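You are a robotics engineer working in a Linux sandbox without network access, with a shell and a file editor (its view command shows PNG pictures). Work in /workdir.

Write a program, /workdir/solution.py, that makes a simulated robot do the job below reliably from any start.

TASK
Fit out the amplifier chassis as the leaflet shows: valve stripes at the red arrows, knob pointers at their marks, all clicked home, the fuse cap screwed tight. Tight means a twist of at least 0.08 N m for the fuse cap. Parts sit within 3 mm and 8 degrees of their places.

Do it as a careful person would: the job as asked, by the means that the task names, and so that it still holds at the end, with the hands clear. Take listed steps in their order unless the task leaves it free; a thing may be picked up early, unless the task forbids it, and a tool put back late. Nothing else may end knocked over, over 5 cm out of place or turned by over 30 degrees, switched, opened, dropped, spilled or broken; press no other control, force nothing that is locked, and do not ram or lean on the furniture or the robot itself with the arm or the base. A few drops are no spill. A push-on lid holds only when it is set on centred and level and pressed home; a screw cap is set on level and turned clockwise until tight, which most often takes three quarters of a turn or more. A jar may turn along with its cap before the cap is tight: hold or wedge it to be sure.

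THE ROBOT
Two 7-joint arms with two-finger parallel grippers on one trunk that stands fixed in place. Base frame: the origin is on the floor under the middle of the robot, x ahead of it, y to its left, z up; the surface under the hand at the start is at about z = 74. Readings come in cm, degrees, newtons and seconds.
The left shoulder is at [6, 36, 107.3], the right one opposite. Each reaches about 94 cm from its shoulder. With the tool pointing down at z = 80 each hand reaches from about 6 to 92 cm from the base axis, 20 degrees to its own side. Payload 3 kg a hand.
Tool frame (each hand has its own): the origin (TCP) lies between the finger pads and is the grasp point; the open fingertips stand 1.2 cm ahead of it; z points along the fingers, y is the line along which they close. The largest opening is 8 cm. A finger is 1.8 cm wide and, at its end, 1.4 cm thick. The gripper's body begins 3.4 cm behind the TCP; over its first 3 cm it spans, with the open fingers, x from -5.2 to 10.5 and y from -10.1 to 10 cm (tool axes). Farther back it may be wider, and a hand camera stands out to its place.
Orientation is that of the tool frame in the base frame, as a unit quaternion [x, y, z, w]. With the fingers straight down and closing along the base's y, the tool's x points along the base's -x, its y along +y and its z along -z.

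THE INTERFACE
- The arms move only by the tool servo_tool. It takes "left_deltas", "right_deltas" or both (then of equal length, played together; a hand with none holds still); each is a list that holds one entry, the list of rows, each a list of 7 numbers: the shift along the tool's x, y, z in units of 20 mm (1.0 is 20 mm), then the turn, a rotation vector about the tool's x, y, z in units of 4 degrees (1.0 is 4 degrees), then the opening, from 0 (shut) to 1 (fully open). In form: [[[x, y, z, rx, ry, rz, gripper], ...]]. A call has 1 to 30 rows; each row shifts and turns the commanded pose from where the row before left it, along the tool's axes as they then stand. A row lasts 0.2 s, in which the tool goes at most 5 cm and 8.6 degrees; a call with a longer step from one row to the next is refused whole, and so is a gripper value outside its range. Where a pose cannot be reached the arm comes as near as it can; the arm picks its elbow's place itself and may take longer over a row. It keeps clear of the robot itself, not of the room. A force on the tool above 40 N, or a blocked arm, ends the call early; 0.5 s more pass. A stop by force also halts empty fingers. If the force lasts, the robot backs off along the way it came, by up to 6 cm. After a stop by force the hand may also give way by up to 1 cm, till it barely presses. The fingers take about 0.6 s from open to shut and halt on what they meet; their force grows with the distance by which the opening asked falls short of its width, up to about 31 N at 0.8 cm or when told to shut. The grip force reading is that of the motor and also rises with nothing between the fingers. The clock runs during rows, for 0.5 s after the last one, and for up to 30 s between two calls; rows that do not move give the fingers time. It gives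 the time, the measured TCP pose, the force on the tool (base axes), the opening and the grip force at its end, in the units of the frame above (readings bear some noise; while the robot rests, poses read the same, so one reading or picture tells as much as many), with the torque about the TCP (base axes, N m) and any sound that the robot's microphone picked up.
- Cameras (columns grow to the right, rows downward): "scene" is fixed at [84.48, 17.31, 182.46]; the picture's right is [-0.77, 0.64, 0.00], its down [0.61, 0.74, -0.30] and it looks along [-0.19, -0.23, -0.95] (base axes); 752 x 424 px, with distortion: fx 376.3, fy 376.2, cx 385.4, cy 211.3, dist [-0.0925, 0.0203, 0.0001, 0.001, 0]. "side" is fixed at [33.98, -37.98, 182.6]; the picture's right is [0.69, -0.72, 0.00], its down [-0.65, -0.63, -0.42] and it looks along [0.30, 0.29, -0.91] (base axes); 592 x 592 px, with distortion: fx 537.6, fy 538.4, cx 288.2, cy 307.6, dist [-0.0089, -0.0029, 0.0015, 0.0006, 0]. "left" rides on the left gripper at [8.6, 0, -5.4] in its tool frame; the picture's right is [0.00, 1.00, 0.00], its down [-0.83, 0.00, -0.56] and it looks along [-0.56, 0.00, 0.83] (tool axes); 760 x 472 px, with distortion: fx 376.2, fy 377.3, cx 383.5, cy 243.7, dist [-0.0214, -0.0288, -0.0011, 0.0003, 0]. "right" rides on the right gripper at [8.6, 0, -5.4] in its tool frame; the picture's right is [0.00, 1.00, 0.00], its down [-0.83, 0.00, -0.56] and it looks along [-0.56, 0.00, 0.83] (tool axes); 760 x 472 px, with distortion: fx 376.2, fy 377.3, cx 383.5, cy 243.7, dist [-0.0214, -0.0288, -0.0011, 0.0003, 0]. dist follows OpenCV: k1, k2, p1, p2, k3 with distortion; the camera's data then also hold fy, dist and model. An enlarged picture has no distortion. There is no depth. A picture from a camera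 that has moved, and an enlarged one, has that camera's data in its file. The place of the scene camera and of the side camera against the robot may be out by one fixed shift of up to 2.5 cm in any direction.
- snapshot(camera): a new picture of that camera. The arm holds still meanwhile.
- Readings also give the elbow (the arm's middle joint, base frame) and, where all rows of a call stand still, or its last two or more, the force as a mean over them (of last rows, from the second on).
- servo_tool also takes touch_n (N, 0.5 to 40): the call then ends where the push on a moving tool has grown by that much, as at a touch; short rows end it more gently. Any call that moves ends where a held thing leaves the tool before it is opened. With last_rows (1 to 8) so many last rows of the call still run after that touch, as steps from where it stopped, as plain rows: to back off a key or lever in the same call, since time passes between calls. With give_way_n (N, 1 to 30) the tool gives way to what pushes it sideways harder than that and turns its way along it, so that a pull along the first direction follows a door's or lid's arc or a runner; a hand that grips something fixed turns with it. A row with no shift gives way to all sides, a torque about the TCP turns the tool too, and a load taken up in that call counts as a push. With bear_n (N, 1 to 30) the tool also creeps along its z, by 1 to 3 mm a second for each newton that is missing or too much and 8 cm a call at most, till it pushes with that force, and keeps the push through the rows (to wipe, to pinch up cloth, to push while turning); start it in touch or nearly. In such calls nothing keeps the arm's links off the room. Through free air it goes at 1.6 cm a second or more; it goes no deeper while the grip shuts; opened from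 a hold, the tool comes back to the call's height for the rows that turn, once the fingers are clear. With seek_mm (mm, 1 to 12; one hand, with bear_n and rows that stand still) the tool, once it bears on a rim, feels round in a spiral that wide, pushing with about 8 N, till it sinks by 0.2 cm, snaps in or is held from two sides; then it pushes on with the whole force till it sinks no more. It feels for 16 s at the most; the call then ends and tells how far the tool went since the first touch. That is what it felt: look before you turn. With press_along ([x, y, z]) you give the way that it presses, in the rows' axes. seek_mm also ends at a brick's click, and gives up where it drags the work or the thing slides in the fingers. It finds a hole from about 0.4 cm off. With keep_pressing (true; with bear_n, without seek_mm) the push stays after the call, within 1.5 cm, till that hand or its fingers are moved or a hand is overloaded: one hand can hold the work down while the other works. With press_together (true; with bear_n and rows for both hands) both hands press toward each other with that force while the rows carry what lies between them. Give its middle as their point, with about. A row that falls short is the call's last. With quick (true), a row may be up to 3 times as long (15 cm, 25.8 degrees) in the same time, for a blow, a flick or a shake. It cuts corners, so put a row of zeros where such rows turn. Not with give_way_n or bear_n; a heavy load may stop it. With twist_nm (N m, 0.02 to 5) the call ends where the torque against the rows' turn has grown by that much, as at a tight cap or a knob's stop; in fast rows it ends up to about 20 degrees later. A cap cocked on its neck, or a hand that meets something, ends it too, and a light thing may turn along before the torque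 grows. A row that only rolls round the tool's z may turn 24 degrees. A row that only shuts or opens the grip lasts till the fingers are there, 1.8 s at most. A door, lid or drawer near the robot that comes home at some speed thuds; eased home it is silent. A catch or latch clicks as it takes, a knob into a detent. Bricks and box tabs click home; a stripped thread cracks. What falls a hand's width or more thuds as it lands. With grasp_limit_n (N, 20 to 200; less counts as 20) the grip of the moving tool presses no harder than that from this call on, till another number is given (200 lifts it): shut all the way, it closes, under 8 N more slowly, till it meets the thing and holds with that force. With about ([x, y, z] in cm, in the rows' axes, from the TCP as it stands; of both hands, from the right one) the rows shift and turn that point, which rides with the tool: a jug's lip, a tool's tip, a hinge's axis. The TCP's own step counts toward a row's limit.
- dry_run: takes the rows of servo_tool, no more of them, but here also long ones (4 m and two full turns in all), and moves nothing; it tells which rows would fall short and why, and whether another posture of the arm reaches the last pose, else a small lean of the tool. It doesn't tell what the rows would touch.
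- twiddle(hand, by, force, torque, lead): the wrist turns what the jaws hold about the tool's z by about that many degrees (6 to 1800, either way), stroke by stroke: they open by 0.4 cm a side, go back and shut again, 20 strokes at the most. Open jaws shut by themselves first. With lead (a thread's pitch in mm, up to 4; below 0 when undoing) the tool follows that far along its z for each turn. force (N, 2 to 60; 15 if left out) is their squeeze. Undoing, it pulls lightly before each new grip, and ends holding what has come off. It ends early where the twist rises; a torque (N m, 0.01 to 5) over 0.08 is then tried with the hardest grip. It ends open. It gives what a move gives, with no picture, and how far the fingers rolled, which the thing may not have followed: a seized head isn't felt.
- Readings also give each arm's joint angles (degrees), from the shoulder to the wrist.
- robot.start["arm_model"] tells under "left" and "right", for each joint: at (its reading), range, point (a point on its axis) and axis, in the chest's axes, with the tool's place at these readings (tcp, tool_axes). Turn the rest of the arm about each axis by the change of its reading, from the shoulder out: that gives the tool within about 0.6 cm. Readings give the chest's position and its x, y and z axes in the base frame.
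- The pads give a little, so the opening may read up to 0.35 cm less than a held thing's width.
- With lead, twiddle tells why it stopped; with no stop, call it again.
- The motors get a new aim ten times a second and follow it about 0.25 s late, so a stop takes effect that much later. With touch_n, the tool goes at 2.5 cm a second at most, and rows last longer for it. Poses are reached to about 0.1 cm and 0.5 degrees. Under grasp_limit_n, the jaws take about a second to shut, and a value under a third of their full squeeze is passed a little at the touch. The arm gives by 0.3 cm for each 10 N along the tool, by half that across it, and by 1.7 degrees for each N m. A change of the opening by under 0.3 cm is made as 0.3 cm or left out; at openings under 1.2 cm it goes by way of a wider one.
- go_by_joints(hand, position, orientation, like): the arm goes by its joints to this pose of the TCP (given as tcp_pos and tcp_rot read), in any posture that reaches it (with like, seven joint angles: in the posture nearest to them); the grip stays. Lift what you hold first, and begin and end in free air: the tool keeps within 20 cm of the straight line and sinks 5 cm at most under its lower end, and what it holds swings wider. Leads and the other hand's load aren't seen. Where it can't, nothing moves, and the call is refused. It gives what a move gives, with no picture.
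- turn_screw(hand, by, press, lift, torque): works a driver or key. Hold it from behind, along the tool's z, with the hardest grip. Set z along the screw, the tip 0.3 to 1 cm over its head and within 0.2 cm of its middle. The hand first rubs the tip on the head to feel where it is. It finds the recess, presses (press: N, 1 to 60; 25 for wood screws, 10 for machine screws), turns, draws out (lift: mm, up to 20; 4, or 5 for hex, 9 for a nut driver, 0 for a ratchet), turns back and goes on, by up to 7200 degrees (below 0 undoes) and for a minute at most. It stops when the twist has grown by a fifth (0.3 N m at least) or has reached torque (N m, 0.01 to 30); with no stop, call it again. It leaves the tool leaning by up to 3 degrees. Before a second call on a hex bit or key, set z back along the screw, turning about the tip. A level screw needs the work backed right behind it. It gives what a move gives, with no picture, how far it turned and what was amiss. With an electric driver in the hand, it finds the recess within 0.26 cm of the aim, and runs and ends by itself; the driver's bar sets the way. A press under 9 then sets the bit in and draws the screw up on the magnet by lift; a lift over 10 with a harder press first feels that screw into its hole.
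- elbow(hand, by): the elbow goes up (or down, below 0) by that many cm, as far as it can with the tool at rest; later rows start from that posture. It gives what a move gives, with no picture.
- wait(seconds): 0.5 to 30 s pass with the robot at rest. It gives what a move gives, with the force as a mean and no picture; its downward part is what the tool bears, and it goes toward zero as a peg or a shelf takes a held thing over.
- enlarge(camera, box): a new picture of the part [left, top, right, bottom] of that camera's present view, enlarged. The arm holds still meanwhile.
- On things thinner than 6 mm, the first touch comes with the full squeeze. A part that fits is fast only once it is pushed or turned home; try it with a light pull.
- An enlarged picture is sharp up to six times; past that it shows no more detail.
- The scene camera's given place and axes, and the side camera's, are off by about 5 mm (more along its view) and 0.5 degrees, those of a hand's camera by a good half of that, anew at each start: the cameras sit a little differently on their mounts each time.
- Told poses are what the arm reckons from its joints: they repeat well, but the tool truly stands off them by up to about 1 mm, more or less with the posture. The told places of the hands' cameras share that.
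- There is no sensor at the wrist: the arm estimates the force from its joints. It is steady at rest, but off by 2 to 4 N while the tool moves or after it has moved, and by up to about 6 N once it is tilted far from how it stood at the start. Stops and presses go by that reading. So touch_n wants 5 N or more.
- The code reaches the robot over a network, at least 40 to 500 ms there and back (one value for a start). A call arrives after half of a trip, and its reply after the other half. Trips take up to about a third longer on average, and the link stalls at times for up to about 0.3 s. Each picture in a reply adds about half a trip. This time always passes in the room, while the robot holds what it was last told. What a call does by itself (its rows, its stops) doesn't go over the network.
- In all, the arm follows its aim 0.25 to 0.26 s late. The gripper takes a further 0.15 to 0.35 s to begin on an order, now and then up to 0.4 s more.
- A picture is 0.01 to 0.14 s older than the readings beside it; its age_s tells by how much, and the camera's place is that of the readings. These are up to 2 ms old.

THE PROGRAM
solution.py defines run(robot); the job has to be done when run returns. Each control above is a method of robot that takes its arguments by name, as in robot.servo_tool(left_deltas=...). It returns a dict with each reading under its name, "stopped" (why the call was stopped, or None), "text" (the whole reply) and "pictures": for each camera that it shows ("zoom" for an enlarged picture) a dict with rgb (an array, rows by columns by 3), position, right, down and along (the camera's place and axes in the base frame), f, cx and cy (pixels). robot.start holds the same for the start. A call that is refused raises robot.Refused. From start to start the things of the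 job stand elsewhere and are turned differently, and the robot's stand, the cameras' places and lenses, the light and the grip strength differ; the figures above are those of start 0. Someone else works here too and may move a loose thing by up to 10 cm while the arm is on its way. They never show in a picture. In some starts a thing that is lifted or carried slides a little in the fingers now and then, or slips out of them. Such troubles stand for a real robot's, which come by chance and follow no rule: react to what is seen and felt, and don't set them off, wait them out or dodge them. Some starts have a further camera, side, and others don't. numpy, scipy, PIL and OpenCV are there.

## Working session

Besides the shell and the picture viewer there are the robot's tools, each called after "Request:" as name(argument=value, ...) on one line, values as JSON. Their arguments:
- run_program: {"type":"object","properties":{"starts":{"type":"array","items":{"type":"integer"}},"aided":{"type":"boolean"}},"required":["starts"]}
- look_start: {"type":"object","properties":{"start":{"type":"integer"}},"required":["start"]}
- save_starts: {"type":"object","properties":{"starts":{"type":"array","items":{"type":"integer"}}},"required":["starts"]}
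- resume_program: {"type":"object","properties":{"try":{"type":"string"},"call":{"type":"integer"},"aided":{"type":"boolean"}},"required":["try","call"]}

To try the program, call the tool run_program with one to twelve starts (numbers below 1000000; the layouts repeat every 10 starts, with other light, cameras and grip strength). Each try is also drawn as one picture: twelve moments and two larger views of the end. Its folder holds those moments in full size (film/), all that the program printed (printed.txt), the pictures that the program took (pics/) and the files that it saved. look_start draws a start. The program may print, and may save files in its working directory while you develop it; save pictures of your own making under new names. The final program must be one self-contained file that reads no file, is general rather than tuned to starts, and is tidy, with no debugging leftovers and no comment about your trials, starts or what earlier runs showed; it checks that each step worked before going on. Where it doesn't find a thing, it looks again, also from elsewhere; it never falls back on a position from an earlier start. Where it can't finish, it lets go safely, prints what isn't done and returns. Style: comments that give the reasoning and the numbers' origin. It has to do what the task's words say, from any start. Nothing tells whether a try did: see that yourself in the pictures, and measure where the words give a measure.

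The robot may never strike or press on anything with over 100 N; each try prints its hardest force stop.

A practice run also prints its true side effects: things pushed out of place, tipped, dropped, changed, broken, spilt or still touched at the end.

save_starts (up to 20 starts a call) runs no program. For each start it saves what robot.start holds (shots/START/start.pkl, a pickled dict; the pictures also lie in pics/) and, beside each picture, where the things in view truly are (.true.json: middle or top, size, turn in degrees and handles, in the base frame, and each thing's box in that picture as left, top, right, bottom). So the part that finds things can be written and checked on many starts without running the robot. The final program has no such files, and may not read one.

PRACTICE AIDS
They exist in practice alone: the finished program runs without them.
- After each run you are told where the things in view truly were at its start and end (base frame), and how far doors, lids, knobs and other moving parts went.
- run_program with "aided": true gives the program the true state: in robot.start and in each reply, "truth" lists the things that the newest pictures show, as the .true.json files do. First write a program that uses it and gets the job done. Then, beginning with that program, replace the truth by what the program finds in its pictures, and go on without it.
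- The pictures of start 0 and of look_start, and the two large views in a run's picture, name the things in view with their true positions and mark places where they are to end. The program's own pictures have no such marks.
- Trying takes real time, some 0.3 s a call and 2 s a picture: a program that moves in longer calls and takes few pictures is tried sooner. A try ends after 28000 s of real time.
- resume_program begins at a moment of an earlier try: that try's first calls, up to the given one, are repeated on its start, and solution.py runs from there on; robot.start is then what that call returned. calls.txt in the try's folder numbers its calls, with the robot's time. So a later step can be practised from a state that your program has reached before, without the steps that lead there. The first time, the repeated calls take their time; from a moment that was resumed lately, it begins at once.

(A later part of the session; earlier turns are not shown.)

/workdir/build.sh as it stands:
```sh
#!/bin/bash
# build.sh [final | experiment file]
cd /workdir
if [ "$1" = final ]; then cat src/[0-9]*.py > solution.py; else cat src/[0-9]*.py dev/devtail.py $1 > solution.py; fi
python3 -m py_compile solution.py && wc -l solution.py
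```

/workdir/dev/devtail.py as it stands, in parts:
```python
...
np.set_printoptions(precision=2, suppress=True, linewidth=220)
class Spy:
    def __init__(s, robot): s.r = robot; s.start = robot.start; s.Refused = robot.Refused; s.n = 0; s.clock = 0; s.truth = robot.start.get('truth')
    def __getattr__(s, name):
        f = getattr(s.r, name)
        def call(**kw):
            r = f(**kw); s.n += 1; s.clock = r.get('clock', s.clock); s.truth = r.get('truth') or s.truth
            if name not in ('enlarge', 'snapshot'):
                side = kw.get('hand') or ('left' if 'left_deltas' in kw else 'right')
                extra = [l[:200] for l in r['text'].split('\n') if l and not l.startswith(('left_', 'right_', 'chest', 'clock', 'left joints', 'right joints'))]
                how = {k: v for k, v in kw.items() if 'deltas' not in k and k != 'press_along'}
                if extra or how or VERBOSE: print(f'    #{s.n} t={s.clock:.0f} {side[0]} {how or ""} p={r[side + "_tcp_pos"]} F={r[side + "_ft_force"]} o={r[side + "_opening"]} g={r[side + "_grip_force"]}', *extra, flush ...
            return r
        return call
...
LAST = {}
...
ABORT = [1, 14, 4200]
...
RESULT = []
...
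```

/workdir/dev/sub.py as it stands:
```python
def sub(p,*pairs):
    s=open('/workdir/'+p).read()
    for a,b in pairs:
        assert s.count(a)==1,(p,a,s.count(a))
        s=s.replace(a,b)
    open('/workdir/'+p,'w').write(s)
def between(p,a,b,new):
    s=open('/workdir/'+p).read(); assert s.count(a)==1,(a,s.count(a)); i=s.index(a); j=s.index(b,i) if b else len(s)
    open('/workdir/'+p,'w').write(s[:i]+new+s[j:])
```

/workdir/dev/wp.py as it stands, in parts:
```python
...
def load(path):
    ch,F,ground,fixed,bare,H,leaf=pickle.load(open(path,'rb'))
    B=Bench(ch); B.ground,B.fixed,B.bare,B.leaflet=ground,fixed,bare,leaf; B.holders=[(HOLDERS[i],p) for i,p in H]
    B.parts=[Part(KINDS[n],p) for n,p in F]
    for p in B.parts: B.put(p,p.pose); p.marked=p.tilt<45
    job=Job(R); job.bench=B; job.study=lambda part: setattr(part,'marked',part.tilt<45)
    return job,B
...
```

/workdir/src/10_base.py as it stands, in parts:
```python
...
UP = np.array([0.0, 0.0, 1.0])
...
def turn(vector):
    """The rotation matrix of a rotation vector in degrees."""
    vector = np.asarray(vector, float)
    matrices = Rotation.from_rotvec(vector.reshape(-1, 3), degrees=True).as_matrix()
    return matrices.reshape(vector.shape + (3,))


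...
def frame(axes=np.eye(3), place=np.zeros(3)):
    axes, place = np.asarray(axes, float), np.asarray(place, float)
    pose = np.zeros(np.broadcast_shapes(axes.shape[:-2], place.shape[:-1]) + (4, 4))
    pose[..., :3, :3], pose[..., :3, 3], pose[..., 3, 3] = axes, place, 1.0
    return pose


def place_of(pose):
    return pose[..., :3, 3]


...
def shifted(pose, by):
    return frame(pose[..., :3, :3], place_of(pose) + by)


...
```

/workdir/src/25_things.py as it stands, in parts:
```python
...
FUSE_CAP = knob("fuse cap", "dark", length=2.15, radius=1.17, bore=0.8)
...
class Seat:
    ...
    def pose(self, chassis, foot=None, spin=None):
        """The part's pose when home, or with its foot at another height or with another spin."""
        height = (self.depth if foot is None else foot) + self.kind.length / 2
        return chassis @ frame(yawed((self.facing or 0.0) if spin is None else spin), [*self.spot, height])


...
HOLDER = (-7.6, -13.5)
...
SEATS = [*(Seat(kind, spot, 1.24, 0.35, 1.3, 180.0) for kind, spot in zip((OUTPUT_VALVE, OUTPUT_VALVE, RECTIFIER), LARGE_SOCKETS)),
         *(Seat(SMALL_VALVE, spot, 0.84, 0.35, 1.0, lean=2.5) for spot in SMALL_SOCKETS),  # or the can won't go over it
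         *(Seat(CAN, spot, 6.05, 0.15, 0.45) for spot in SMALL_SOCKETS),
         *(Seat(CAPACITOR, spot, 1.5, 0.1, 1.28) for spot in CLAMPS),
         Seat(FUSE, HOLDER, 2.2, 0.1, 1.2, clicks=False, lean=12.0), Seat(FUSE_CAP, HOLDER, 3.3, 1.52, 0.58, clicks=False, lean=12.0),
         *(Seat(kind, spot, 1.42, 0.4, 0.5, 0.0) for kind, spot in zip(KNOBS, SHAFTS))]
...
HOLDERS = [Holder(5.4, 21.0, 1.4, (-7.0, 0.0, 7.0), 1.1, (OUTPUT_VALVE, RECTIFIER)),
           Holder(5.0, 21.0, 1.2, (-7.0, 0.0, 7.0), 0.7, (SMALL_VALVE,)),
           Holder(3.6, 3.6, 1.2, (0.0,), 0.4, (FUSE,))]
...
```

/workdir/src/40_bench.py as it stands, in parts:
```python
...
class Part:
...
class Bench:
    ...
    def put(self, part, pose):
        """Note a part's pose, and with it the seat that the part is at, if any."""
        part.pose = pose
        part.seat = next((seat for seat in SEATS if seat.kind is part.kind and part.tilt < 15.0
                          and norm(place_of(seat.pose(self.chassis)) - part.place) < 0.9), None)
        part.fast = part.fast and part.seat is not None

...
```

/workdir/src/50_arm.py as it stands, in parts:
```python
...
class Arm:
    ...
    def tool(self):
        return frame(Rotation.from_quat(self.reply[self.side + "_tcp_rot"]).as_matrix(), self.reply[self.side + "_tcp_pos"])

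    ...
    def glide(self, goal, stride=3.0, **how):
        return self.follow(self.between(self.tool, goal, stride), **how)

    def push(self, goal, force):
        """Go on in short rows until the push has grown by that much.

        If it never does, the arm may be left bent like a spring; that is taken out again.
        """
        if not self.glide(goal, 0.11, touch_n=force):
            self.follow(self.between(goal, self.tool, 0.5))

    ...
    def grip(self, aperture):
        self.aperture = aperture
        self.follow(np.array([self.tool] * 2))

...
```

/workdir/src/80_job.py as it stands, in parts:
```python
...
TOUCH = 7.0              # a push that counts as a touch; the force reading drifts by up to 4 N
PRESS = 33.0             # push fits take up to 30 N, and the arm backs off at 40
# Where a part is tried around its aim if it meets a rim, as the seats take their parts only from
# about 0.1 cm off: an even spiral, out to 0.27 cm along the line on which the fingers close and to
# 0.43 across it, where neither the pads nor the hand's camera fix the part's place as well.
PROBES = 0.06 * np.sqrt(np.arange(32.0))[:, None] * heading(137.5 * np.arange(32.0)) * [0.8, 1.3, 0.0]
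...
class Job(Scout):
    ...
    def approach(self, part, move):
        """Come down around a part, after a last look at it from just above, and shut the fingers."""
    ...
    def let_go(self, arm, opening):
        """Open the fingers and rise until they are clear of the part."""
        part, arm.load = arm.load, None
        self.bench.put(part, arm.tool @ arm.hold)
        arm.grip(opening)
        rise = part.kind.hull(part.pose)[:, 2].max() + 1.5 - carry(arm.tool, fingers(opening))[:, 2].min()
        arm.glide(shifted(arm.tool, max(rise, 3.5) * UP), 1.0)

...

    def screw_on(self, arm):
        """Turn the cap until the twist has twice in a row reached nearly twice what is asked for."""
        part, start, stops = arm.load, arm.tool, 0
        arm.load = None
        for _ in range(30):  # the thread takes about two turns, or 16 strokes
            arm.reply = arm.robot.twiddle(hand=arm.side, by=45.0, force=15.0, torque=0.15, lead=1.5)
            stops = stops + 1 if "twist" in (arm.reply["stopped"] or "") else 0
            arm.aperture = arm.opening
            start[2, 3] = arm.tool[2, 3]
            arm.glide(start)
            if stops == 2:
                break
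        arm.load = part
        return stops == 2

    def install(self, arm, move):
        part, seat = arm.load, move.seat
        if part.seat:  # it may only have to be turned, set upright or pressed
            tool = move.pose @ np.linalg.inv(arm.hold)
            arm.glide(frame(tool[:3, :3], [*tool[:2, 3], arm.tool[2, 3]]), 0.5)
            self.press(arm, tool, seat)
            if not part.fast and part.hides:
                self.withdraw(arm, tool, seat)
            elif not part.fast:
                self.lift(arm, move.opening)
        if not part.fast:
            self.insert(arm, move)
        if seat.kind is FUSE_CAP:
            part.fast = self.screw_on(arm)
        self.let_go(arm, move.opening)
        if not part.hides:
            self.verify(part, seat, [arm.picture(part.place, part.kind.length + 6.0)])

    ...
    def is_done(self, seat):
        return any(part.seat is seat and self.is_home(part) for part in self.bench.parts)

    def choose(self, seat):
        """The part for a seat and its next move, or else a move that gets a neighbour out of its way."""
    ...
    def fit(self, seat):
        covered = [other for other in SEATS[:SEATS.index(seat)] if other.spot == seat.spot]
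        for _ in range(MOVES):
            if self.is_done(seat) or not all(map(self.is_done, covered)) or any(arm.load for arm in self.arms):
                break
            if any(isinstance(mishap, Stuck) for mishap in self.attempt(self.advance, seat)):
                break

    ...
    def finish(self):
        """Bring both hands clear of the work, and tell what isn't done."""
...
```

```bash
cd /workdir && f=runs/039_start115/printed.txt; sed 's/ stops so far: 1, the hardest at 40 N//' $f | grep -v -E "^    #[0-9]+ t=[0-9]+ [lr]  p=.* g=[0-9.]+$" > /tmp/l.txt; a=$(grep -n "=== 12 " /tmp/l.txt | head -1 | cut -d: -f1); b=$(grep -n "=== 13 " /tmp/l.txt | head -1 | cut -d: -f1); sed -n "${a},${b}p" /tmp/l.txt | sed 's/the force on the tool changed by as much as was asked.*/TOUCH/; s/.hand.: .right., .by.: 45.0, .force.: 15.0, .torque.: 0.15, .lead.: 1.5/tw/' | cut -c1-230 | head -90; a=$(grep -n "isn't between" /tmp/l.txt | head -1 | cut -d: -f1); b=$(grep -n "=== 2 " /tmp/l.txt | head -1 | cut -d: -f1); sed -n "${a},${b}p" /tmp/l.txt | grep -v "^      " | sed 's/the force on the tool changed by as much as was asked.*/TOUCH/' | cut -c1-200 | head -24
```

```text
=== 12 fuse cap #545 t=1425 real=1002
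  study #545-549 fuse cap views 2 score 0.75/0.66 [ 63.69 -32.06  75.91] tilt 0.0/91 spin -0.0 marked False moved [-0.03  0.06 -0.  ]  
  move #549 right cost 5.2 lean 0/0 w 2.3 op 4.3 from [ 63.69 -32.06  76.68] to [63.96 -4.37 82.7 ] SEAT
  hover #552 score 0.56 shift [ 0.07 -0.09  0.01]
    #554 t=1448 r {'touch_n': 7.0} p=[63.77, -32.16, 76.64] F=[0.0, 1.5, -0.7] o=4.32 g=0.1
  gripped #555 o=2.25 hold [ 0.04 -0.    0.83]
    #556 t=1451 r {'touch_n': 20.0} p=[63.77, -32.2, 78.24] F=[0.2, 0.8, -3.5] o=2.25 g=38.1
  held #558 score 0.53 shift [-0.02  0.04 -0.02] spin 0.0 at [63.79 -4.26 85.07] 
  chassis #558 n 70 (array([ 0.01, -0.07, -0.01]), 0.87)
    #560 t=1461 r {'touch_n': 7.0} p=[64.0, -4.48, 83.03] F=[-0.2, 1.1, 0.4] o=2.25 g=38.2 stopped in row 19 (right hand): TOUCH
  press #560 ok True above 0.31 off [-0. -0.]
    #561 t=1467 r {tw} p=[63.98, -4.53, 83.03] F=[0.1, 1.2, -1.4] o=3.57 g=0.1 fingers rolled: 45.0 strokes: 1
    #563 t=1475 r {tw} p=[63.98, -4.48, 83.02] F=[-0.2, 1.4, -1.9] o=3.63 g=0.0 fingers rolled: 45.0 strokes: 1
    #565 t=1483 r {tw} p=[63.92, -4.5, 83.01] F=[-0.1, 0.0, -0.9] o=3.75 g=0.0 fingers rolled: 45.0 strokes: 1
    #567 t=1492 r {tw} p=[63.96, -4.59, 82.96] F=[0.2, 1.6, -0.5] o=3.63 g=0.1 fingers rolled: 45.0 strokes: 1
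    #569 t=1500 r {tw} p=[63.99, -4.53, 83.03] F=[-0.4, 0.8, -0.5] o=3.57 g=0.2 fingers rolled: 45.0 strokes: 1
    #571 t=1509 r {tw} p=[63.97, -4.57, 83.05] F=[0.8, 1.4, -2.1] o=3.63 g=0.1 fingers rolled: 45.0 strokes: 1
    #573 t=1517 r {tw} p=[63.96, -4.58, 83.01] F=[-0.5, 2.4, -1.1] o=3.75 g=0.1 fingers rolled: 45.0 strokes: 1
    #575 t=1525 r {tw} p=[63.98, -4.54, 83.0] F=[-1.0, -0.1, -1.4] o=3.63 g=0.0 fingers rolled: 45.0 strokes: 1
    #577 t=1534 r {tw} p=[63.94, -4.58, 83.02] F=[-1.1, 0.6, -1.6] o=3.57 g=0.1 fingers rolled: 45.0 strokes: 1
    #579 t=1542 r {tw} p=[64.02, -4.58, 83.06] F=[-0.7, 1.2, -1.6] o=3.6 g=0.0 fingers rolled: 45.0 strokes: 1
    #581 t=1550 r {tw} p=[63.99, -4.49, 83.07] F=[0.0, 0.2, -0.4] o=3.72 g=0.0 fingers rolled: 45.0 strokes: 1
    #583 t=1559 r {tw} p=[63.99, -4.61, 83.11] F=[0.1, 0.4, -1.4] o=3.63 g=0.0 fingers rolled: 45.0 strokes: 1
    #585 t=1567 r {tw} p=[63.97, -4.57, 83.11] F=[-0.9, 0.9, -1.6] o=3.57 g=0.1 fingers rolled: 45.0 strokes: 1
    #587 t=1576 r {tw} p=[63.93, -4.6, 83.12] F=[-0.3, 1.0, -1.3] o=3.6 g=0.1 fingers rolled: 45.0 strokes: 1
    #589 t=1584 r {tw} p=[63.91, -4.53, 83.14] F=[0.4, 0.7, -1.7] o=3.63 g=0.0 fingers rolled: 45.0 strokes: 1
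    #591 t=1593 r {tw} p=[63.98, -4.59, 83.11] F=[0.0, 1.4, -0.5] o=3.63 g=0.1 fingers rolled: 45.0 strokes: 1
    #593 t=1607 r {tw} p=[64.04, -4.5, 83.1] F=[-0.6, 0.7, -2.1] o=3.6 g=0.1 fingers rolled: 2.0 strokes: 2 stopped: the twist at the wrist rose to the torque asked for
    #595 t=1621 r {tw} p=[64.01, -4.5, 83.14] F=[-0.2, 0.3, -1.0] o=3.57 g=0.1 fingers rolled: 2.0 strokes: 2 stopped: the twist at the wrist rose to the torque asked for
  move #598 right cost 4.4 lean 0/0 w 2.3 op 4.3 from [63.96 -4.43 83.12] to [63.97 -4.41 82.7 ] SEAT
  hover #600 score 0.50 shift [-0.16 -0.03 -0.  ]
    #602 t=1630 r {'touch_n': 7.0} p=[63.9, -4.48, 83.08] F=[0.2, 0.6, -0.6] o=4.38 g=0.1
  gripped #603 o=2.28 hold [-0.06  0.    0.76]
    #605 t=1635 r {'touch_n': 7.0} p=[63.92, -4.5, 83.1] F=[-1.7, -1.3, -0.2] o=2.25 g=37.2 stopped in row 4 (right hand): TOUCH
  press #605 ok True above 0.42 off [ 0.02 -0.08]
    #606 t=1646 r {tw} p=[63.9, -4.51, 83.09] F=[-1.4, 0.4, -0.5] o=3.6 g=0.0 fingers rolled: 1.0 strokes: 2 stopped: the twist at the wrist rose to the torque asked for
    #608 t=1660 r {tw} p=[63.98, -4.49, 83.09] F=[0.2, -0.4, -1.2] o=3.57 g=0.1 fingers rolled: 1.0 strokes: 2 stopped: the twist at the wrist rose to the torque asked for
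  move #611 right cost 4.4 lean 0/0 w 2.3 op 4.3 from [64.02 -4.44 83.12] to [63.97 -4.41 82.7 ] SEAT
  hover #613 score 0.51 shift [-0.18  0.03 -0.01]
    #615 t=1670 r {'touch_n': 7.0} p=[64.04, -4.4, 83.12] F=[0.0, 0.8, 0.1] o=4.38 g=0.1
  gripped #616 o=2.31 hold [-0.01  0.    0.75]
    #618 t=1677 r {'touch_n': 7.0} p=[63.99, -4.49, 83.1] F=[-2.2, -2.0, -1.2] o=2.31 g=38.0 stopped in row 4 (right hand): TOUCH
  press #618 ok True above 0.42 off [ 0.04 -0.08]
    #619 t=1691 r {tw} p=[63.98, -4.57, 83.08] F=[-0.2, 1.5, -1.6] o=3.66 g=0.0 fingers rolled: 22.0 strokes: 2 stopped: the twist at the wrist rose to the torque asked for
    #621 t=1705 r {tw} p=[64.0, -4.49, 83.09] F=[-0.2, 0.2, -0.7] o=3.57 g=0.1 fingers rolled: 2.0 strokes: 2 stopped: the twist at the wrist rose to the torque asked for
  move #624 right cost 4.4 lean 0/0 w 2.3 op 4.3 from [64.02 -4.51 83.12] to [63.97 -4.41 82.7 ] SEAT
  hover #626 score 0.53 shift [-0.19  0.13 -0.01]
    #628 t=1716 r {'touch_n': 7.0} p=[63.99, -4.51, 83.09] F=[-0.4, 0.5, 0.2] o=4.38 g=0.0
  gripped #629 o=2.25 hold [-0.02  0.    0.76]
    #631 t=1725 r {'touch_n': 7.0} p=[63.99, -4.47, 83.12] F=[1.2, 0.6, -0.7] o=2.25 g=38.4 stopped in row 5 (right hand): TOUCH
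  press #631 ok True above 0.43 off [ 0.04 -0.06]
    #632 t=1738 r {tw} p=[63.99, -4.49, 83.09] F=[0.0, 0.2, -1.9] o=3.63 g=0.1 fingers rolled: 28.0 strokes: 2 stopped: the twist at the wrist rose to the torque asked for
    #634 t=1752 r {tw} p=[63.93, -4.51, 83.09] F=[-0.8, 0.7, -1.4] o=3.57 g=0.0 fingers rolled: 2.0 strokes: 2 stopped: the twist at the wrist rose to the torque asked for
  move #637 right cost 4.4 lean 0/0 w 2.3 op 4.3 from [64.01 -4.44 83.12] to [63.97 -4.41 82.7 ] SEAT
  hover #639 score 0.50 shift [-0.18 -0.08 -0.  ]
    #641 t=1762 r {'touch_n': 7.0} p=[64.03, -4.5, 83.17] F=[-1.0, 0.9, 0.6] o=4.38 g=0.1
  gripped #642 o=2.31 hold [-0.04 -0.    0.82]
    #645 t=1774 r {'touch_n': 7.0} p=[64.03, -4.48, 83.14] F=[-0.8, 0.6, -1.9] o=2.25 g=38.1 stopped in row 5 (right hand): TOUCH
  press #645 ok True above 0.39 off [ 0.1  -0.07]
    #646 t=1785 r {tw} p=[64.02, -4.49, 83.13] F=[-0.6, 2.0, -0.4] o=3.57 g=0.1 fingers rolled: 1.0 strokes: 2 stopped: the twist at the wrist rose to the torque asked for
    #648 t=1798 r {tw} p=[63.97, -4.49, 83.15] F=[0.5, 0.8, -0.3] o=3.57 g=0.0 fingers rolled: 2.0 strokes: 2 stopped: the twist at the wrist rose to the torque asked for
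=== 13 red knob #651 t=1801 real=1402
Trouble: the output valve isn't between the fingers as it should be.
found 18 #146 t=368 real=276 chassis [71.61  9.18 79.33] tilt 0.0/-130 spin 0.1 holders 3
  study #146-150 output valve views 2 score 0.70 [84.81 33.29 76.36] tilt 91.9/-90 spin -0.1 marked False moved [-0.    0.04  0.04]  | truth output valve [84.7, 33.0, 76.3] tilt 92 yaw -170.0
  move #150 left cost 40.6 lean 2/0 w 2.8 op 4.8 from [84.8  31.45 77.2 ] to [48.71 -1.29 76.51] 
  hover #152 score 0.47 shift [-0.02  0.06 -0.  ]
    #154 t=401 l {'touch_n': 7.0} p=[84.82, 31.53, 77.54] F=[-2.6, -0.4, 5.3] o=4.8 g=1.1
  gripped #155 o=2.64 hold [ 1.78 -0.    1.23]
    #156 t=404 l {'touch_n': 20.0} p=[84.75, 31.56, 78.81] F=[-1.0, -0.3, -2.4] o=2.64 g=37.4
  held #159 score 0.71 shift [-0.01 -0.03 -0.01] spin 0.0 at [50.05 -0.08 77.46] | truth output valve [49.8, -0.3, 77.5] tilt 90 yaw 136.0
    #160 t=418 l {'touch_n': 5.0} p=[48.85, -1.34, 76.79] F=[-1.6, -0.2, 0.4] o=2.64 g=38.5 stopped in row 26 (left hand): TOUCH
  study #162-166 output valve views 2 score 0.77 [50.14 -0.22 75.54] tilt 92.4/-135 spin -45.1 marked False moved [ 0.06 -0.16 -0.03]  | truth output valve [50.0, -0.5, 75.5] tilt 92 yaw -157.0
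  move #166 left cost 14.8 lean 47/45 w 2.8 op 4.8 from [47.65 -2.68 75.74] to [50.17  0.09 82.17] 
  hover #168 score 0.69 shift [0.09 0.01 0.01]
    #170 t=443 l {'touch_n': 7.0} p=[47.74, -2.63, 75.74] F=[-1.4, 0.6, 0.2] o=4.74 g=0.0
  gripped #171 o=2.7 hold [2.2 0.  2.7]
    #172 t=446 l {'touch_n': 20.0} p=[47.78, -2.61, 77.37] F=[-0.6, -0.3, -2.4] o=2.7 g=38.1
  held #174 score 0.79 shift [-0.04  0.02 -0.03] spin 0.0 at [49.94 -0.22 80.53] | truth output valve [49.9, -0.2, 80.7] tilt 1 yaw 59.0
    #175 t=457 l {'touch_n': 5.0} p=[50.15, -0.01, 81.88] F=[-0.3, -0.8, 2.2] o=2.7 g=38.0 stopped in row 26 (left hand): TOUCH
  study #177-181 output valve views 2 score 0.87 [50.13 -0.17 78.68] tilt 0.0/-31 spin -30.8 marked True moved [0.14 0.16 0.21]  | truth output valve [50.0, -0.4, 78.6] tilt 0 yaw 59.0
  move #181 left cost 1.4 lean 0/0 w 2.8 op 4.8 from [50.13 -0.17 81.83] to [77.2  15.19 87.48] SEAT
  hover #184 score 0.79 shift [-0.06 -0.12 -0.01]
    #186 t=483 l {'touch_n': 7.0} p=[50.13, -0.27, 81.84] F=[-0.7, -0.5, 0.3] o=4.8 g=0.1
  gripped #187 o=2.73 hold [ 0.07 -0.    3.18]
    #188 t=486 l {'touch_n': 20.0} p=[50.07, -0.18, 83.41] F=[-1.8, -1.0, -1.1] o=2.73 g=38.0
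```

```bash
cd /workdir && cat dev/x_press.py | head -40; ls runs/039_start115/s*.z | tr '\n' ' '; for d in runs/03[3-9]_start*; do echo -n "$(grep -c twiddle $d/calls.txt) "; done
```

```text
def experiment(robot):
    job = Job(robot); LAST['job'] = job
    job.locate(); job.survey()
    key = (round((job.bench.chassis[0, 3] - 66.5) / 5), round((job.bench.chassis[1, 3] + 11) / 5))
    todo = {(0, 2): [3, 6], (2, 0): [3, 6], (1, 2): [13, 17], (2, 2): [9, 11, 12], (1, 4): [15, 0]}[key]
    plain = Job.insert
    def insert(self, arm, goal, seat):
        mouth = seat.mouth - seat.depth
        trials = [(0, 0, 0, 'slant'), (0, 0, 0, 'straight')] + [(d * x, d * y, 0, 'slant') for d in (0.1, 0.2, 0.32) for x, y in ((1, 0), (-1, 0), (0, 1), (0, -1))]
        if seat.kind.mark: trials += [(0, 0, s, 'slant') for s in (4, -4, 8, -8, 14, -14)]
        trials += [(0.2, 0.1, 0, 'seek'), (-0.2, -0.1, 0, 'seek'), (0, 0, 0, 'straight'), (0.1, 0, 0, 'straight'), (-0.1, 0, 0, 'straight')]
        for dx, dy, spin, style in trials:
            if style != 'slant' and not seat.clicks: continue
            tool = self.aim(arm, goal @ frame(yawed(spin)), mouth + 1.3, seat); tool = shifted(tool, [dx, dy, 0])
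            arm.glide(shifted(tool, (mouth + 0.45) * UP), 0.5)
            if mouth > 3:
                arm.glide(shifted(tool, (mouth - 1.0) * UP), 0.11, touch_n=TOUCH) or arm.glide(shifted(tool, 1.3 * UP), 0.3, touch_n=TOUCH)
            if arm.tool[2, 3] - tool[2, 3] < 2.8: arm.glide(shifted(tool, -0.6 * UP), 0.11, touch_n=TOUCH)
            light, off, f0 = arm.tool[2, 3] - tool[2, 3], (place_of(arm.tool) - place_of(tool))[:2], arm.reply[arm.side + '_ft_force']
            snap = arm.heard('snap'); hard = None
            if seat.clicks and light < 1.25:
                inward = unit((arm.shoulder - place_of(tool)) * [1, 1, 0]) * (style == 'slant')
                if style == 'seek': arm.follow(np.array([arm.tool] * 6), bear_n=28.0, seek_mm=4.0, press_along=(arm.tool[:3, :3].T @ -UP).tolist())
                else: arm.glide(shifted(arm.tool, (1.7 + light) * (inward / 7.0 - UP)), 0.11, touch_n=PRESS)
                snap = snap or arm.heard('snap'); hard = round(arm.tool[2, 3] - tool[2, 3], 2)
            print(f'TRIAL {seat.kind.name[:8]} {arm.side[0]} d=({dx:.2f},{dy:.2f},{spin}) {style} light {light:.2f} off {off} F {f0} hard {hard} snap {snap} off {(place_of(arm.tool) - place_of(tool))[:2]} F {arm.reply[arm.side + "_ft_force"]}', flush=True)
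            for _ in range(3):
                if not arm.glide(frame(arm.tool[:3, :3], [*arm.tool[:2, 3], tool[2, 3] + mouth + 1.3]), 0.3): break
        seat.entered = 1.25
        plain(self, arm, goal, seat)
    Job.insert = insert
    for k in todo:
        job.fit(SEATS[k])
runs/039_start115/s0093_0.z runs/039_start115/s0119_1.z runs/039_start115/s0146_1.z runs/039_start115/s0162_1.z runs/039_start115/s0177_1.z runs/039_start115/s0199_2.z runs/039_start115/s0220_3.z runs/039_start115/s0241_4.z runs/039_start115/s0263_5.z runs/039_start115/s0279_5.z runs/039_start115/s0294_5.z runs/039_start115/s0316_6.z runs/039_start115/s0334_6.z runs/039_start115/s0359_7.z runs/039_start115/s0388_8.z runs/039_start115/s0427_9.z runs/039_start115/s0443_9.z runs/039_start115/s0468_10.z runs/039_start115/s0484_10.z runs/039_start115/s0501_10.z runs/039_start115/s0524_11.z runs/039_start115/s0545_12.z runs/039_start115/s0598_12.z runs/039_start115/s0611_12.z runs/039_start115/s0624_12.z runs/039_start115/s0637_12.z runs/039_start115/s0651_13.z runs/039_start115/s0674_14.z runs/039_start115/s0695_15.z runs/039_start115/s0717_16.z runs/039_start115/s0742_17.z 17 19 17 18 18 18 17 17 17 18 17 18 18 17 17 0 0 0 17 18 18 17 17 17 18 18 18 18 17 26 17 
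```

```bash
cd /workdir && python3 - <<'E'
exec(open('/workdir/dev/sub.py').read())
s=open('src/80_job.py').read()
a=s.index('    def screw_on(self, arm):'); b=s.index('    def install(self, arm, move):')
new='''    def turn_cap(self, arm, way, most, torque):
        """Turn the cap on (way 1) or off (-1) until the twist has twice in a row reached that many N m.

        A stroke is 45 degrees, for which the hand has room.  Gives the number of those that went freely.
        """
        part, arm.load = arm.load, None
        start, strokes, stops = arm.tool, 0, 0
        while strokes < most and stops < 2:
            arm.reply = arm.robot.twiddle(hand=arm.side, by=45.0 * way, force=15.0, torque=torque, lead=10.0 * PITCH * way)
            stops = stops + 1 if "twist" in (arm.reply["stopped"] or "") else 0
            strokes += stops == 0
            arm.aperture = arm.opening
            arm.glide(shifted(start, -way * PITCH * strokes / 8.0 * UP))
        arm.load = part
        return strokes

    def screw_on(self, arm):
        """Whether the cap has come tight.  Its thread takes about two turns, or 16 strokes."""
        strokes = self.turn_cap(arm, 1, 30, TIGHT)
        if strokes < 6:  # one that binds within three quarters of a turn may sit cocked: back it off and begin anew
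            self.turn_cap(arm, -1, 20, 2.0 * TIGHT)
            strokes = self.turn_cap(arm, 1, 30, TIGHT)
        return 6 <= strokes < 30

'''
s=s[:a]+new+s[b:]
s=s.replace('''PRESS = 33.0             # push fits take up to 30 N, and the arm backs off at 40
''','''PRESS = 33.0             # push fits take up to 30 N, and the arm backs off at 40
TIGHT = 0.15             # N m for the cap, nearly twice what is asked for
PITCH = 0.15             # of its thread: it sinks by 0.3 cm in two turns
''')
open('src/80_job.py','w').write(s)
E
grep -ln "zlib" dev/*.py; grep -n -B2 -A22 "zlib" dev/x_nip3.py | head -60; sed -n 545,546p runs/039_start115/calls.txt
```

```text
dev/devtail.py
dev/mc.py
545 1424.7 s enlarge
546 1429.5 s servo_tool
```

Request:
save_starts(starts=[115])

```text
shots/115: start.pkl, pics/000_scene.true.json, pics/000_right.true.json, pics/000_left.true.json, pics/000_side.true.json
```

```bash
cd /workdir && cat > dev/mkresume.py <<'E'
"""mkresume.py START STATE.z experiment.py : an experiment file that restores the job's state first"""
import sys,pickle,base64,zlib,numpy as np
s=pickle.load(open(f'/workdir/shots/{sys.argv[1]}/start.pkl','rb'))
s['pictures']={k:{**{a:b for a,b in v.items() if a!='rgb'},'rgb':np.zeros_like(v['rgb'])} for k,v in s['pictures'].items() if k in('left','right')}
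blob=base64.b64encode(zlib.compress(pickle.dumps((s,open(sys.argv[2],'rb').read())))).decode()
open('/workdir/dev/x_resumed.py','w').write(f'''

def restore(robot):
    import base64, zlib
    start, state = pickle.loads(zlib.decompress(base64.b64decode("{blob}")))
    robot.start = start
    job = LAST['job'] = Job(robot)
    chassis, parts, ground, fixed, bare, holders, leaflet, arms, failures = pickle.loads(zlib.decompress(state))
    b = job.bench = Bench(chassis)
    kinds = {{s.kind.name: s.kind for s in SEATS}}
    b.parts = [Part(kinds[n], p, None if k is None else SEATS[k], f, m) for n, p, k, f, m in parts]
    b.ground, b.fixed, b.bare, b.holders, b.leaflet, b.failures = ground, fixed, bare, [(HOLDERS[k], p) for k, p in holders], leaflet, failures
    reply = robot.wait(seconds=0.5)
    for arm, (mount, white, aperture) in zip(job.arms, arms):
        arm.mount, arm.white, arm.aperture, arm.reply = mount, white, aperture, reply
    return job
'''+open(sys.argv[3]).read())
E
cat > dev/x_cap.py <<'E'

def experiment(robot):
    job = restore(robot); seat = SEATS[12]
    cap = next(p for p in job.bench.parts if p.kind is FUSE_CAP)
    def report(tag): print('CAP', tag, 'fast', cap.fast, 'off seat', cap.place - place_of(seat.pose(job.bench.chassis)), 'done', job.is_done(seat), flush=True)
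    job.fit(seat); report('plain')
    cap.fast = False
    job.fit(seat); report('already tight')
    # take it off and set it on askew
    cap.fast = False
    part, move = job.choose(seat); arm = move.arm
    job.approach(part, move); home = arm.tool
    print('undone', job.turn_cap(arm, -1, 20, 0.3)); arm.grip(0.0)
    print('lift', arm.glide(shifted(home, 2.5 * UP), 0.3, touch_n=15.0), arm.opening)
    pivot = frame(place=place_of(home) - 0.9 * UP)
    tilted = pivot @ frame(turn([0.0, -14.0, 0.0])) @ np.linalg.inv(pivot) @ shifted(home, 0.3 * UP)
    arm.glide(shifted(tilted, 2.0 * UP), 0.3); arm.push(shifted(tilted, -0.6 * UP), TOUCH)
    print('askew at', arm.tool[2, 3] - tilted[2, 3], 'strokes', job.turn_cap(arm, 1, 4, TIGHT))
    job.let_go(arm, move.opening); job.bench.put(cap, seat.pose(job.bench.chassis, foot=1.8)); cap.fast = False
    job.fit(seat); report('askew')
    job.finish()
E
python3 dev/mkresume.py 115 runs/039_start115/s0545_12.z dev/x_cap.py && ./build.sh dev/x_resumed.py
```

```text
2277 solution.py
```

Request:
resume_program(try="runs/039_start115", call=545, aided=true)

```text
start 115: the program ran to its end; ended at 2392 s after 246 calls; force stops 1, the hardest at 40 N; side effects: none; picture: runs/041_start115/film.png
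truly, at the start (base frame, cm): amplifier chassis middle [71.5, 9.0, 80.1], turned -90.0 degrees; glass fuse middle [71.0, -30.0, 76.4], turned -90.0 degrees; small valve middle [71.0, 46.0, 78.1], turned -90.0 degrees; screening can middle [81.5, -14.0, 78.0], turned -90.0 degrees; small valve middle [71.0, 39.0, 78.1], turned -90.0 degrees; screening can middle [81.5, -21.0, 78.0], turned -90.0 degrees; small valve middle [70.5, 27.1, 75.8], turned -158.0 degrees; screening can middle [81.5, -28.0, 78.0], turned -90.0 degrees; output valve middle [80.0, 39.0, 79.7], turned -65.0 degrees; output valve middle [85.0, 33.0, 76.3], turned -91.0 degrees; rectifier valve middle [80.0, 46.0, 78.9], turned -55.0 degrees; filter capacitor middle [69.5, -42.7, 75.8], turned 86.0 degrees; filter capacitor middle [70.3, -15.0, 76.5], turned 4.0 degrees; red pointer knob middle [63.0, -24.4, 75.7], turned -154.0 degrees; blue pointer knob middle [59.5, 31.9, 75.7], turned 30.0 degrees; green pointer knob middle [56.9, 51.4, 75.7], turned 76.0 degrees
truly, at the end (base frame, cm): amplifier chassis middle [71.5, 9.0, 80.1], turned -90.0 degrees; glass fuse middle [63.9, -4.5, 81.0], turned 150.0 degrees; small valve middle [69.7, 15.5, 82.5], turned 29.0 degrees; screening can middle [69.7, 9.5, 82.7], turned -110.0 degrees; small valve middle [69.7, 21.5, 82.4], turned -91.0 degrees; screening can middle [69.7, 15.5, 82.7], turned -90.0 degrees; small valve middle [69.7, 9.5, 82.5], turned -141.0 degrees; screening can middle [69.7, 21.5, 82.7], turned -86.0 degrees; output valve middle [77.1, 21.5, 84.3], turned -89.0 degrees; output valve middle [77.1, 15.0, 84.3], turned -90.0 degrees; rectifier valve middle [77.1, 8.5, 83.5], turned -90.0 degrees; filter capacitor middle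 [69.6, -3.4, 82.3], turned -29.0 degrees; filter capacitor middle [69.6, 3.2, 82.3], turned -171.0 degrees; red pointer knob middle [63.0, -24.4, 75.7], turned -154.0 degrees; blue pointer knob middle [59.5, 31.9, 75.7], turned 30.0 degrees; green pointer knob middle [56.9, 51.4, 75.7], turned 76.0 degrees
-1.2] o=3.57 g=0.1 stops so far: 1, the hardest at 40 N fingers rolled: 45.0 strokes: 1
    #233 t=2334 r  p=[64.0, -4.47, 82.81] F=[0.0, 1.6, -1.4] o=3.57 g=0.1 stops so far: 1, the hardest at 40 N
    #234 t=2341 r {'hand': 'right', 'by': 45.0, 'force': 15.0, 'torque': 0.15, 'lead': 1.5} p=[63.9, -4.57, 82.8] F=[0.4, 1.9, -1.2] o=3.6 g=0.0 stops so far: 1, the hardest at 40 N fingers rolled: 45.0 strokes: 1
    #235 t=2343 r  p=[64.06, -4.48, 82.8] F=[-1.0, 0.8, -0.6] o=3.6 g=0.1 stops so far: 1, the hardest at 40 N
    #236 t=2350 r {'hand': 'right', 'by': 45.0, 'force': 15.0, 'torque': 0.15, 'lead': 1.5} p=[64.06, -4.63, 82.77] F=[-0.5, 1.6, -0.6] o=3.75 g=0.0 stops so far: 1, the hardest at 40 N fingers rolled: 45.0 strokes: 1
    #237 t=2351 r  p=[64.02, -4.41, 82.74] F=[-0.9, 1.5, -1.2] o=3.75 g=0.0 stops so far: 1, the hardest at 40 N
    #238 t=2365 r {'hand': 'right', 'by': 45.0, 'force': 15.0, 'torque': 0.15, 'lead': 1.5} p=[64.06, -4.59, 82.72] F=[-0.8, 1.1, -1.3] o=3.63 g=0.1 stops so far: 1, the hardest at 40 N fingers rolled: 26.0 strokes: 2 stopped: the twist at the wrist rose to the torque asked for
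    #239 t=2366 r  p=[64.0, -4.44, 82.74] F=[-1.0, 0.5, -0.3] o=3.63 g=0.0 stops so far: 1, the hardest at 40 N
    #240 t=2379 r {'hand': 'right', 'by': 45.0, 'force': 15.0, 'torque': 0.15, 'lead': 1.5} p=[64.07, -4.52, 82.73] F=[-0.7, 1.1, -1.4] o=3.66 g=0.1 stops so far: 1, the hardest at 40 N fingers rolled: 2.0 strokes: 2 stopped: the twist at the wrist rose to the torque asked for
    #241 t=2380 r  p=[63.95, -4.49, 82.72] F=[0.3, 1.2, -0.9] o=3.66 g=0.0 stops so far: 1, the hardest at 40 N
    #242 t=2381 r  p=[63.97, -4.49, 82.73] F=[0.7, 1.4, -0.9] o=4.35 g=0.1 stops so far: 1, the hardest at 40 N
    #243 t=2383 r  p=[63.99, -4.49, 86.23] F=[0.1, 1.7, -2.8] o=4.35 g=0.2 stops so far: 1, the hardest at 40 N
CAP askew fast True off seat [-0.07 -0.1   0.05] done True
    #244 t=2389 r  p=[38.15, -47.94, 107.48] F=[-1.3, 2.2, -1.0] o=4.35 g=0.0 stops so far: 1, the hardest at 40 N
    #245 t=2390 r  p=[38.17, -47.91, 107.48] F=[-1.2, 2.3, -0.9] o=4.35 g=0.0 stops so far: 1, the hardest at 40 N
    #246 t=2392 r  p=[38.03, -48.03, 107.34] F=[-0.8, 2.0, -0.8] o=4.35 g=0.1 stops so far: 1, the hardest at 40 N
Not done: step 14, the red knob.
Not done: step 15, the blue knob.
Not done: step 16, the green knob.
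Not done: step 17, the yellow knob.
Not done: step 18, the white knob.
RESULT +++++++++++++----- troubles 0 t=2392 real=851 calls=246
```

```bash
cd /workdir && cp keep/final_037.py solution.py; sed 's/ stops so far: 1, the hardest at 40 N//' runs/041_start115/printed.txt | grep -v -E "^    #[0-9]+ t=[0-9]+ [lr]  p=.* g=[0-9.]+$" | sed -E "s/the force on the tool changed by as much as was asked.*/TOUCH/; s/\{'hand': 'right', 'by': (-?45).0[^}]*\}/tw\1/; s/ t=[0-9]+ r//; s/p=\[[0-9.]+, -?[0-9.]+, ([0-9.]+)\] F=\[[^]]*\]/z=\1/; s/ g=[0-9.]+//; s/fingers rolled: //; s/strokes: /s/; s/stopped: the twist at the wrist rose to the torque asked for/STOP/" | awk '/ tw/{printf "%s |", substr($0,5); next}{print "\n" $0}' | cut -c1-1500 | grep -v '^$'
```

```text
    #1 {'seconds': 0.5} z=92.88 o=2.64
=== 12 fuse cap #1eal=0
  study #1-5 fuse cap views 2 score 0.74/0.70 [ 63.68 -32.08  75.91] tilt 0.0/88 spin -0.0 marked False moved [-0.04  0.05 -0.  ]  
  move #5 right cost 5.2 lean 0/0 w 2.3 op 4.3 from [ 63.68 -32.08  76.68] to [63.96 -4.37 82.7 ] SEAT
  hover #8 score 0.55 shift [ 0.04 -0.11  0.01]
    #10 {'touch_n': 7.0} z=76.69 o=4.32
  gripped #11 o=2.31 hold [-0.   -0.    0.79]
    #12 {'touch_n': 20.0} z=78.29 o=2.31
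  held #14 score 0.37 shift [-0.    0.01  0.  ] spin -0.0 at [63.87 -4.39 84.99] 
  chassis #14 n 68 (array([ 0.02, -0.05,  0.  ]), 0.87)
    #16 {'touch_n': 7.0} z=83.37 o=2.31 stopped in row 18 (right hand): TOUCH
  press #16 ok False above 0.65 off [-0. -0.]
    #17 {'touch_n': 10.0} z=85.13 o=2.31
    #19 {'touch_n': 7.0} z=82.93 o=2.31 stopped in row 20 (right hand): TOUCH
  press #19 ok True above 0.21 off [-0.02 -0.04]
#20 tw45 z=82.91 o=3.75 45.0 s1 |#22 tw45 z=82.93 o=3.6 45.0 s1 |#24 tw45 z=82.81 o=3.57 45.0 s1 |#26 tw45 z=82.85 o=3.75 45.0 s1 |#28 tw45 z=82.87 o=3.75 45.0 s1 |#30 tw45 z=82.77 o=3.6 45.0 s1 |#32 tw45 z=82.86 o=3.57 45.0 s1 |#34 tw45 z=82.74 o=3.75 45.0 s1 |#36 tw45 z=82.85 o=3.75 45.0 s1 |#38 tw45 z=82.8 o=3.6 45.0 s1 |#40 tw45 z=82.71 o=3.57 45.0 s1 |#42 tw45 z=82.72 o=3.75 45.0 s1 |#44 tw45 z=82.68 o=3.75 45.0 s1 |#46 tw45 z=82.64 o=3.63 45.0 s1 |#48 tw45 z=82.66 o=3.57 45.0 s1 |#50 tw45 z=82.64 o=3.66 45.0 s1 |#52 tw45 z=82.64 o=3.69 10.0 s2 STOP |#54 tw45 z=82.66 o=3.69 1.0 s2 STOP |
CAP plain fast True off seat [-0.   -0.02 -0.14] done True
=== 12 fuse cap #57eal=179
  move #57 right cost 4.4 lean 1/0 w 2.3 op 4.3 from [63.97 -4.41 82.56] to [63.97 -4.4  82.7 ] SEAT
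  hover #59 score 0.50 shift [ 0.06 -0.05  0.01]
    #61 {'touch_n': 7.0} z=82.56 o=4.29
  gripped #62 o=2.31 hold [-0.01  0.    0.81]
    #64 {'touch_n': 7.0} z=82.59 o=2.31 stopped in row 4 (right hand): TOUCH
  press #64 ok True above -0.14 off [ 0.01 -0.1 ]
#65 tw45 z=82.61 o=3.69 10.0 s2 STOP |#67 tw45 z=82.64 o=3.66 19.0 s2 STOP |#69 tw-45 z=82.64 o=3.75 -45.0 s1 |#71 tw-45 z=82.56 o=3.75 -45.0 s1 |#73 tw-45 z=82.54 o=3.6 -45.0 s1 |#75 tw-45 z=82.7 o=3.6 -45.0 s1 |#77 tw-45 z=82.64 o=3.75 -45.0 s1 |#79 tw-45 z=82.67 o=3.75 -45.0 s1 |#81 tw-45 z=82.67 o=3.57 -45.0 s1 |#83 tw-45 z=82.7 o=3.6 -45.0 s1 |#85 tw-45 z=82.76 o=3.75 -45.0 s1 |#87 tw-45 z=82.76 o=3.75 -45.0 s1 |#89 tw-45 z=82.7 o=3.57 -45.0 s1 |#91 tw-45 z=82.8 o=3.6 -45.0 s1 |#93 tw-45 z=82.72 o=3.75 -45.0 s1 |#95 tw-45 z=82.79 o=3.75 -45.0 s1 |#97 tw-45 z=82.86 o=3.57 -45.0 s1 |#99 tw-45 z=82.79 o=3.63 -45.0 s1 |#101 tw-45 z=82.89 o=3.75 -45.0 s1 |#103 tw-45 z=82.86 o=3.72 -45.0 s1 |#105 tw-45 z=82.89 o=3.57 -45.0 s1 |#107 tw-45 z=82.95 o=3.63 -45.0 s1 |#109 tw45 z=82.85 o=3.75 45.0 s1 |#111 tw45 z=82.85 o=3.6 45.0 s1 |#113 tw45 z=82.84 o=3.57 45.0 s1 |#115 tw45 z=82.82 o=3.72 45.0 s1 |#117 tw45 z=82.81 o=3.75 45.0 s1 |#119 tw45 z=82.7 o=3.63 45.0 s1 |#121 tw45 z=82.78 o=3.57 45.0 s1 |#123 tw45 z=82.73 o=3.72 45.0 s1 |#125 tw45 z=82.74 o=3.75 45.0 s1 |#127 tw45 z=82.66 o=3.63 45.0 s1 |#129 tw45 z=82.62 o=3.57 45.0 s1 |#131 tw45 z=82.7 o=3.63 45.0 s1 |#133 tw45 z=82.68 o=3.75 45.0 s1 |#135 tw45 z=82.63 o=3.75 45.0 s1 |#137 tw45 z=82.66 o=3.57 45.0 s1 |#139 tw45 z=82.62 o=3.63 45.0 s1 |#141 tw45 z=82.53 o=3.75 10.0 s2 STOP |#143 tw45 z=82.57 o=3.6 1.0 s2 STOP |
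CAP already tight fast True off seat [ 0.07 -0.06 -0.15] done True
  move #146 right cost 4.4 lean 0/0 w 2.3 op 4.3 from [64.04 -4.46 82.55] to [63.97 -4.4  82.7 ] SEAT
  hover #147 score 0.50 shift [0.03 0.04 0.01]
    #149 {'touch_n': 7.0} z=82.56 o=4.29
  gripped #150 o=2.25 hold [0.01 0.   0.8 ]
#151 tw-45 z=82.58 o=3.57 -45.0 s1 |#153 tw-45 z=82.63 o=3.63 -45.0 s1 |#155 tw-45 z=82.61 o=3.75 -45.0 s1 |#157 tw-45 z=82.66 o=3.63 -45.0 s1 |#159 tw-45 z=82.69 o=3.57 -45.0 s1 |#161 tw-45 z=82.71 o=3.63 -45.0 s1 |#163 tw-45 z=82.74 o=3.75 -45.0 s1 |#165 tw-45 z=82.69 o=3.63 -45.0 s1 |#167 tw-45 z=82.76 o=3.57 -45.0 s1 |#169 tw-45 z=82.8 o=3.63 -45.0 s1 |#171 tw-45 z=82.82 o=3.75 -45.0 s1 |#173 tw-45 z=82.79 o=3.63 -45.0 s1 |#175 tw-45 z=82.78 o=3.57 -45.0 s1 |#177 tw-45 z=82.81 o=3.72 -45.0 s1 |#179 tw-45 z=82.89 o=3.75 -45.0 s1 |#181 tw-45 z=82.86 o=3.63 -45.0 s1 |#183 tw-45 z=82.86 o=3.57 -45.0 s1 |#185 tw-45 z=82.89 o=3.63 -45.0 s1 |#187 tw-45 z=82.94 o=3.75 -45.0 s1 |#189 tw-45 z=82.96 o=3.6 -45.0 s1 |
undone 20
    #192 {'touch_n': 15.0} z=85.1 o=2.25
lift None 2.25
    #194 {'touch_n': 7.0} z=83.62 o=2.25 stopped in row 17 (right hand): TOUCH
#195 tw45 z=83.61 o=3.6 45.0 s1 |#197 tw45 z=83.62 o=3.6 45.0 s1 |#199 tw45 z=83.52 o=3.63 45.0 s1 |#201 tw45 z=83.58 o=3.63 45.0 s1 |
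askew at 0.7856451284688148 strokes 4
=== 12 fuse cap #204eal=712
  move #204 right cost 4.4 lean 0/0 w 2.3 op 4.3 from [63.97 -4.4  82.98] to [63.97 -4.4  82.7 ] SEAT
  hover #206 score 0.52 shift [ 0.01 -0.02  0.  ]
    #208 {'touch_n': 7.0} z=82.87 o=4.35
  gripped #209 o=2.31 hold [0.05 0.   0.75]
    #211 {'touch_n': 7.0} z=82.96 o=2.31 stopped in row 5 (right hand): TOUCH
  press #211 ok True above 0.29 off [ 0.02 -0.09]
#212 tw45 z=82.96 o=3.63 45.0 s1 |#214 tw45 z=82.99 o=3.63 45.0 s1 |#216 tw45 z=82.92 o=3.57 45.0 s1 |#218 tw45 z=82.92 o=3.6 45.0 s1 |#220 tw45 z=82.86 o=3.75 45.0 s1 |#222 tw45 z=82.85 o=3.63 45.0 s1 |#224 tw45 z=82.85 o=3.57 45.0 s1 |#226 tw45 z=82.86 o=3.6 45.0 s1 |#228 tw45 z=82.82 o=3.75 45.0 s1 |#230 tw45 z=82.8 o=3.63 45.0 s1 |#232 tw45 z=82.76 o=3.57 45.0 s1 |#234 tw45 z=82.8 o=3.6 45.0 s1 |#236 tw45 z=82.77 o=3.75 45.0 s1 |#238 tw45 z=82.72 o=3.63 26.0 s2 STOP |#240 tw45 z=82.73 o=3.66 2.0 s2 STOP |
CAP askew fast True off seat [-0.07 -0.1   0.05] done True
Not done: step 14, the red knob.
Not done: step 15, the blue knob.
Not done: step 16, the green knob.
Not done: step 17, the yellow knob.
Not done: step 18, the white knob.
RESULT +++++++++++++----- troubles 0eal=851 calls=246
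```

```bash
cd /workdir && python3 - <<'E'
exec(open('/workdir/dev/sub.py').read())
sub('src/80_job.py',("""        if not part.fast:
            return False
        error =""","""        if not part.fast or part.hides:  # the cap's thread has drawn it to its place
            return part.fast
        error ="""))
sub('src/25_things.py',("Seat(FUSE_CAP, HOLDER, 3.3, 1.52, 0.58, clicks=False, lean=12.0)","Seat(FUSE_CAP, HOLDER, 3.3, 1.52, 0.58, clicks=False)"))
sub('dev/devtail.py',("class Spy:","""import builtins
def print(*a, **k):
    with open('log.txt', 'a') as f: builtins.print(*a, file=f)
    if str(a[0]).startswith(('Trouble', 'Not done', 'RESULT', 'Traceback', 'ABORT', 'SEAT')): builtins.print(*a)
class Spy:"""),
("if l and not l.startswith(('left_',","if l and not l.startswith(('stops so far', 'left_',"))
E
cat > dev/brief.sh <<'E'
#!/bin/bash
for d in runs/$1_start*; do f=$d/log.txt; [ -f $f ] || f=$d/printed.txt; echo "== $d"; grep -E "Trouble|SEAT FAILED|Not done|RESULT|Traceback|Error|ABORT|thud|crack|pop|passed its limit|blocked" $f | cut -c1-${W:-150}; grep -E "===|press #|  move #|locate #" $f | awk '/===/{printf " [%s]", $2} /  move #/{printf "m"} /locate #/{printf "L"} /press/{printf " %s%s", ($4=="True"?"+":""), $6}'; echo; grep -c twiddle $d/calls.txt; done
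E
./build.sh
```

```text
2244 solution.py
```

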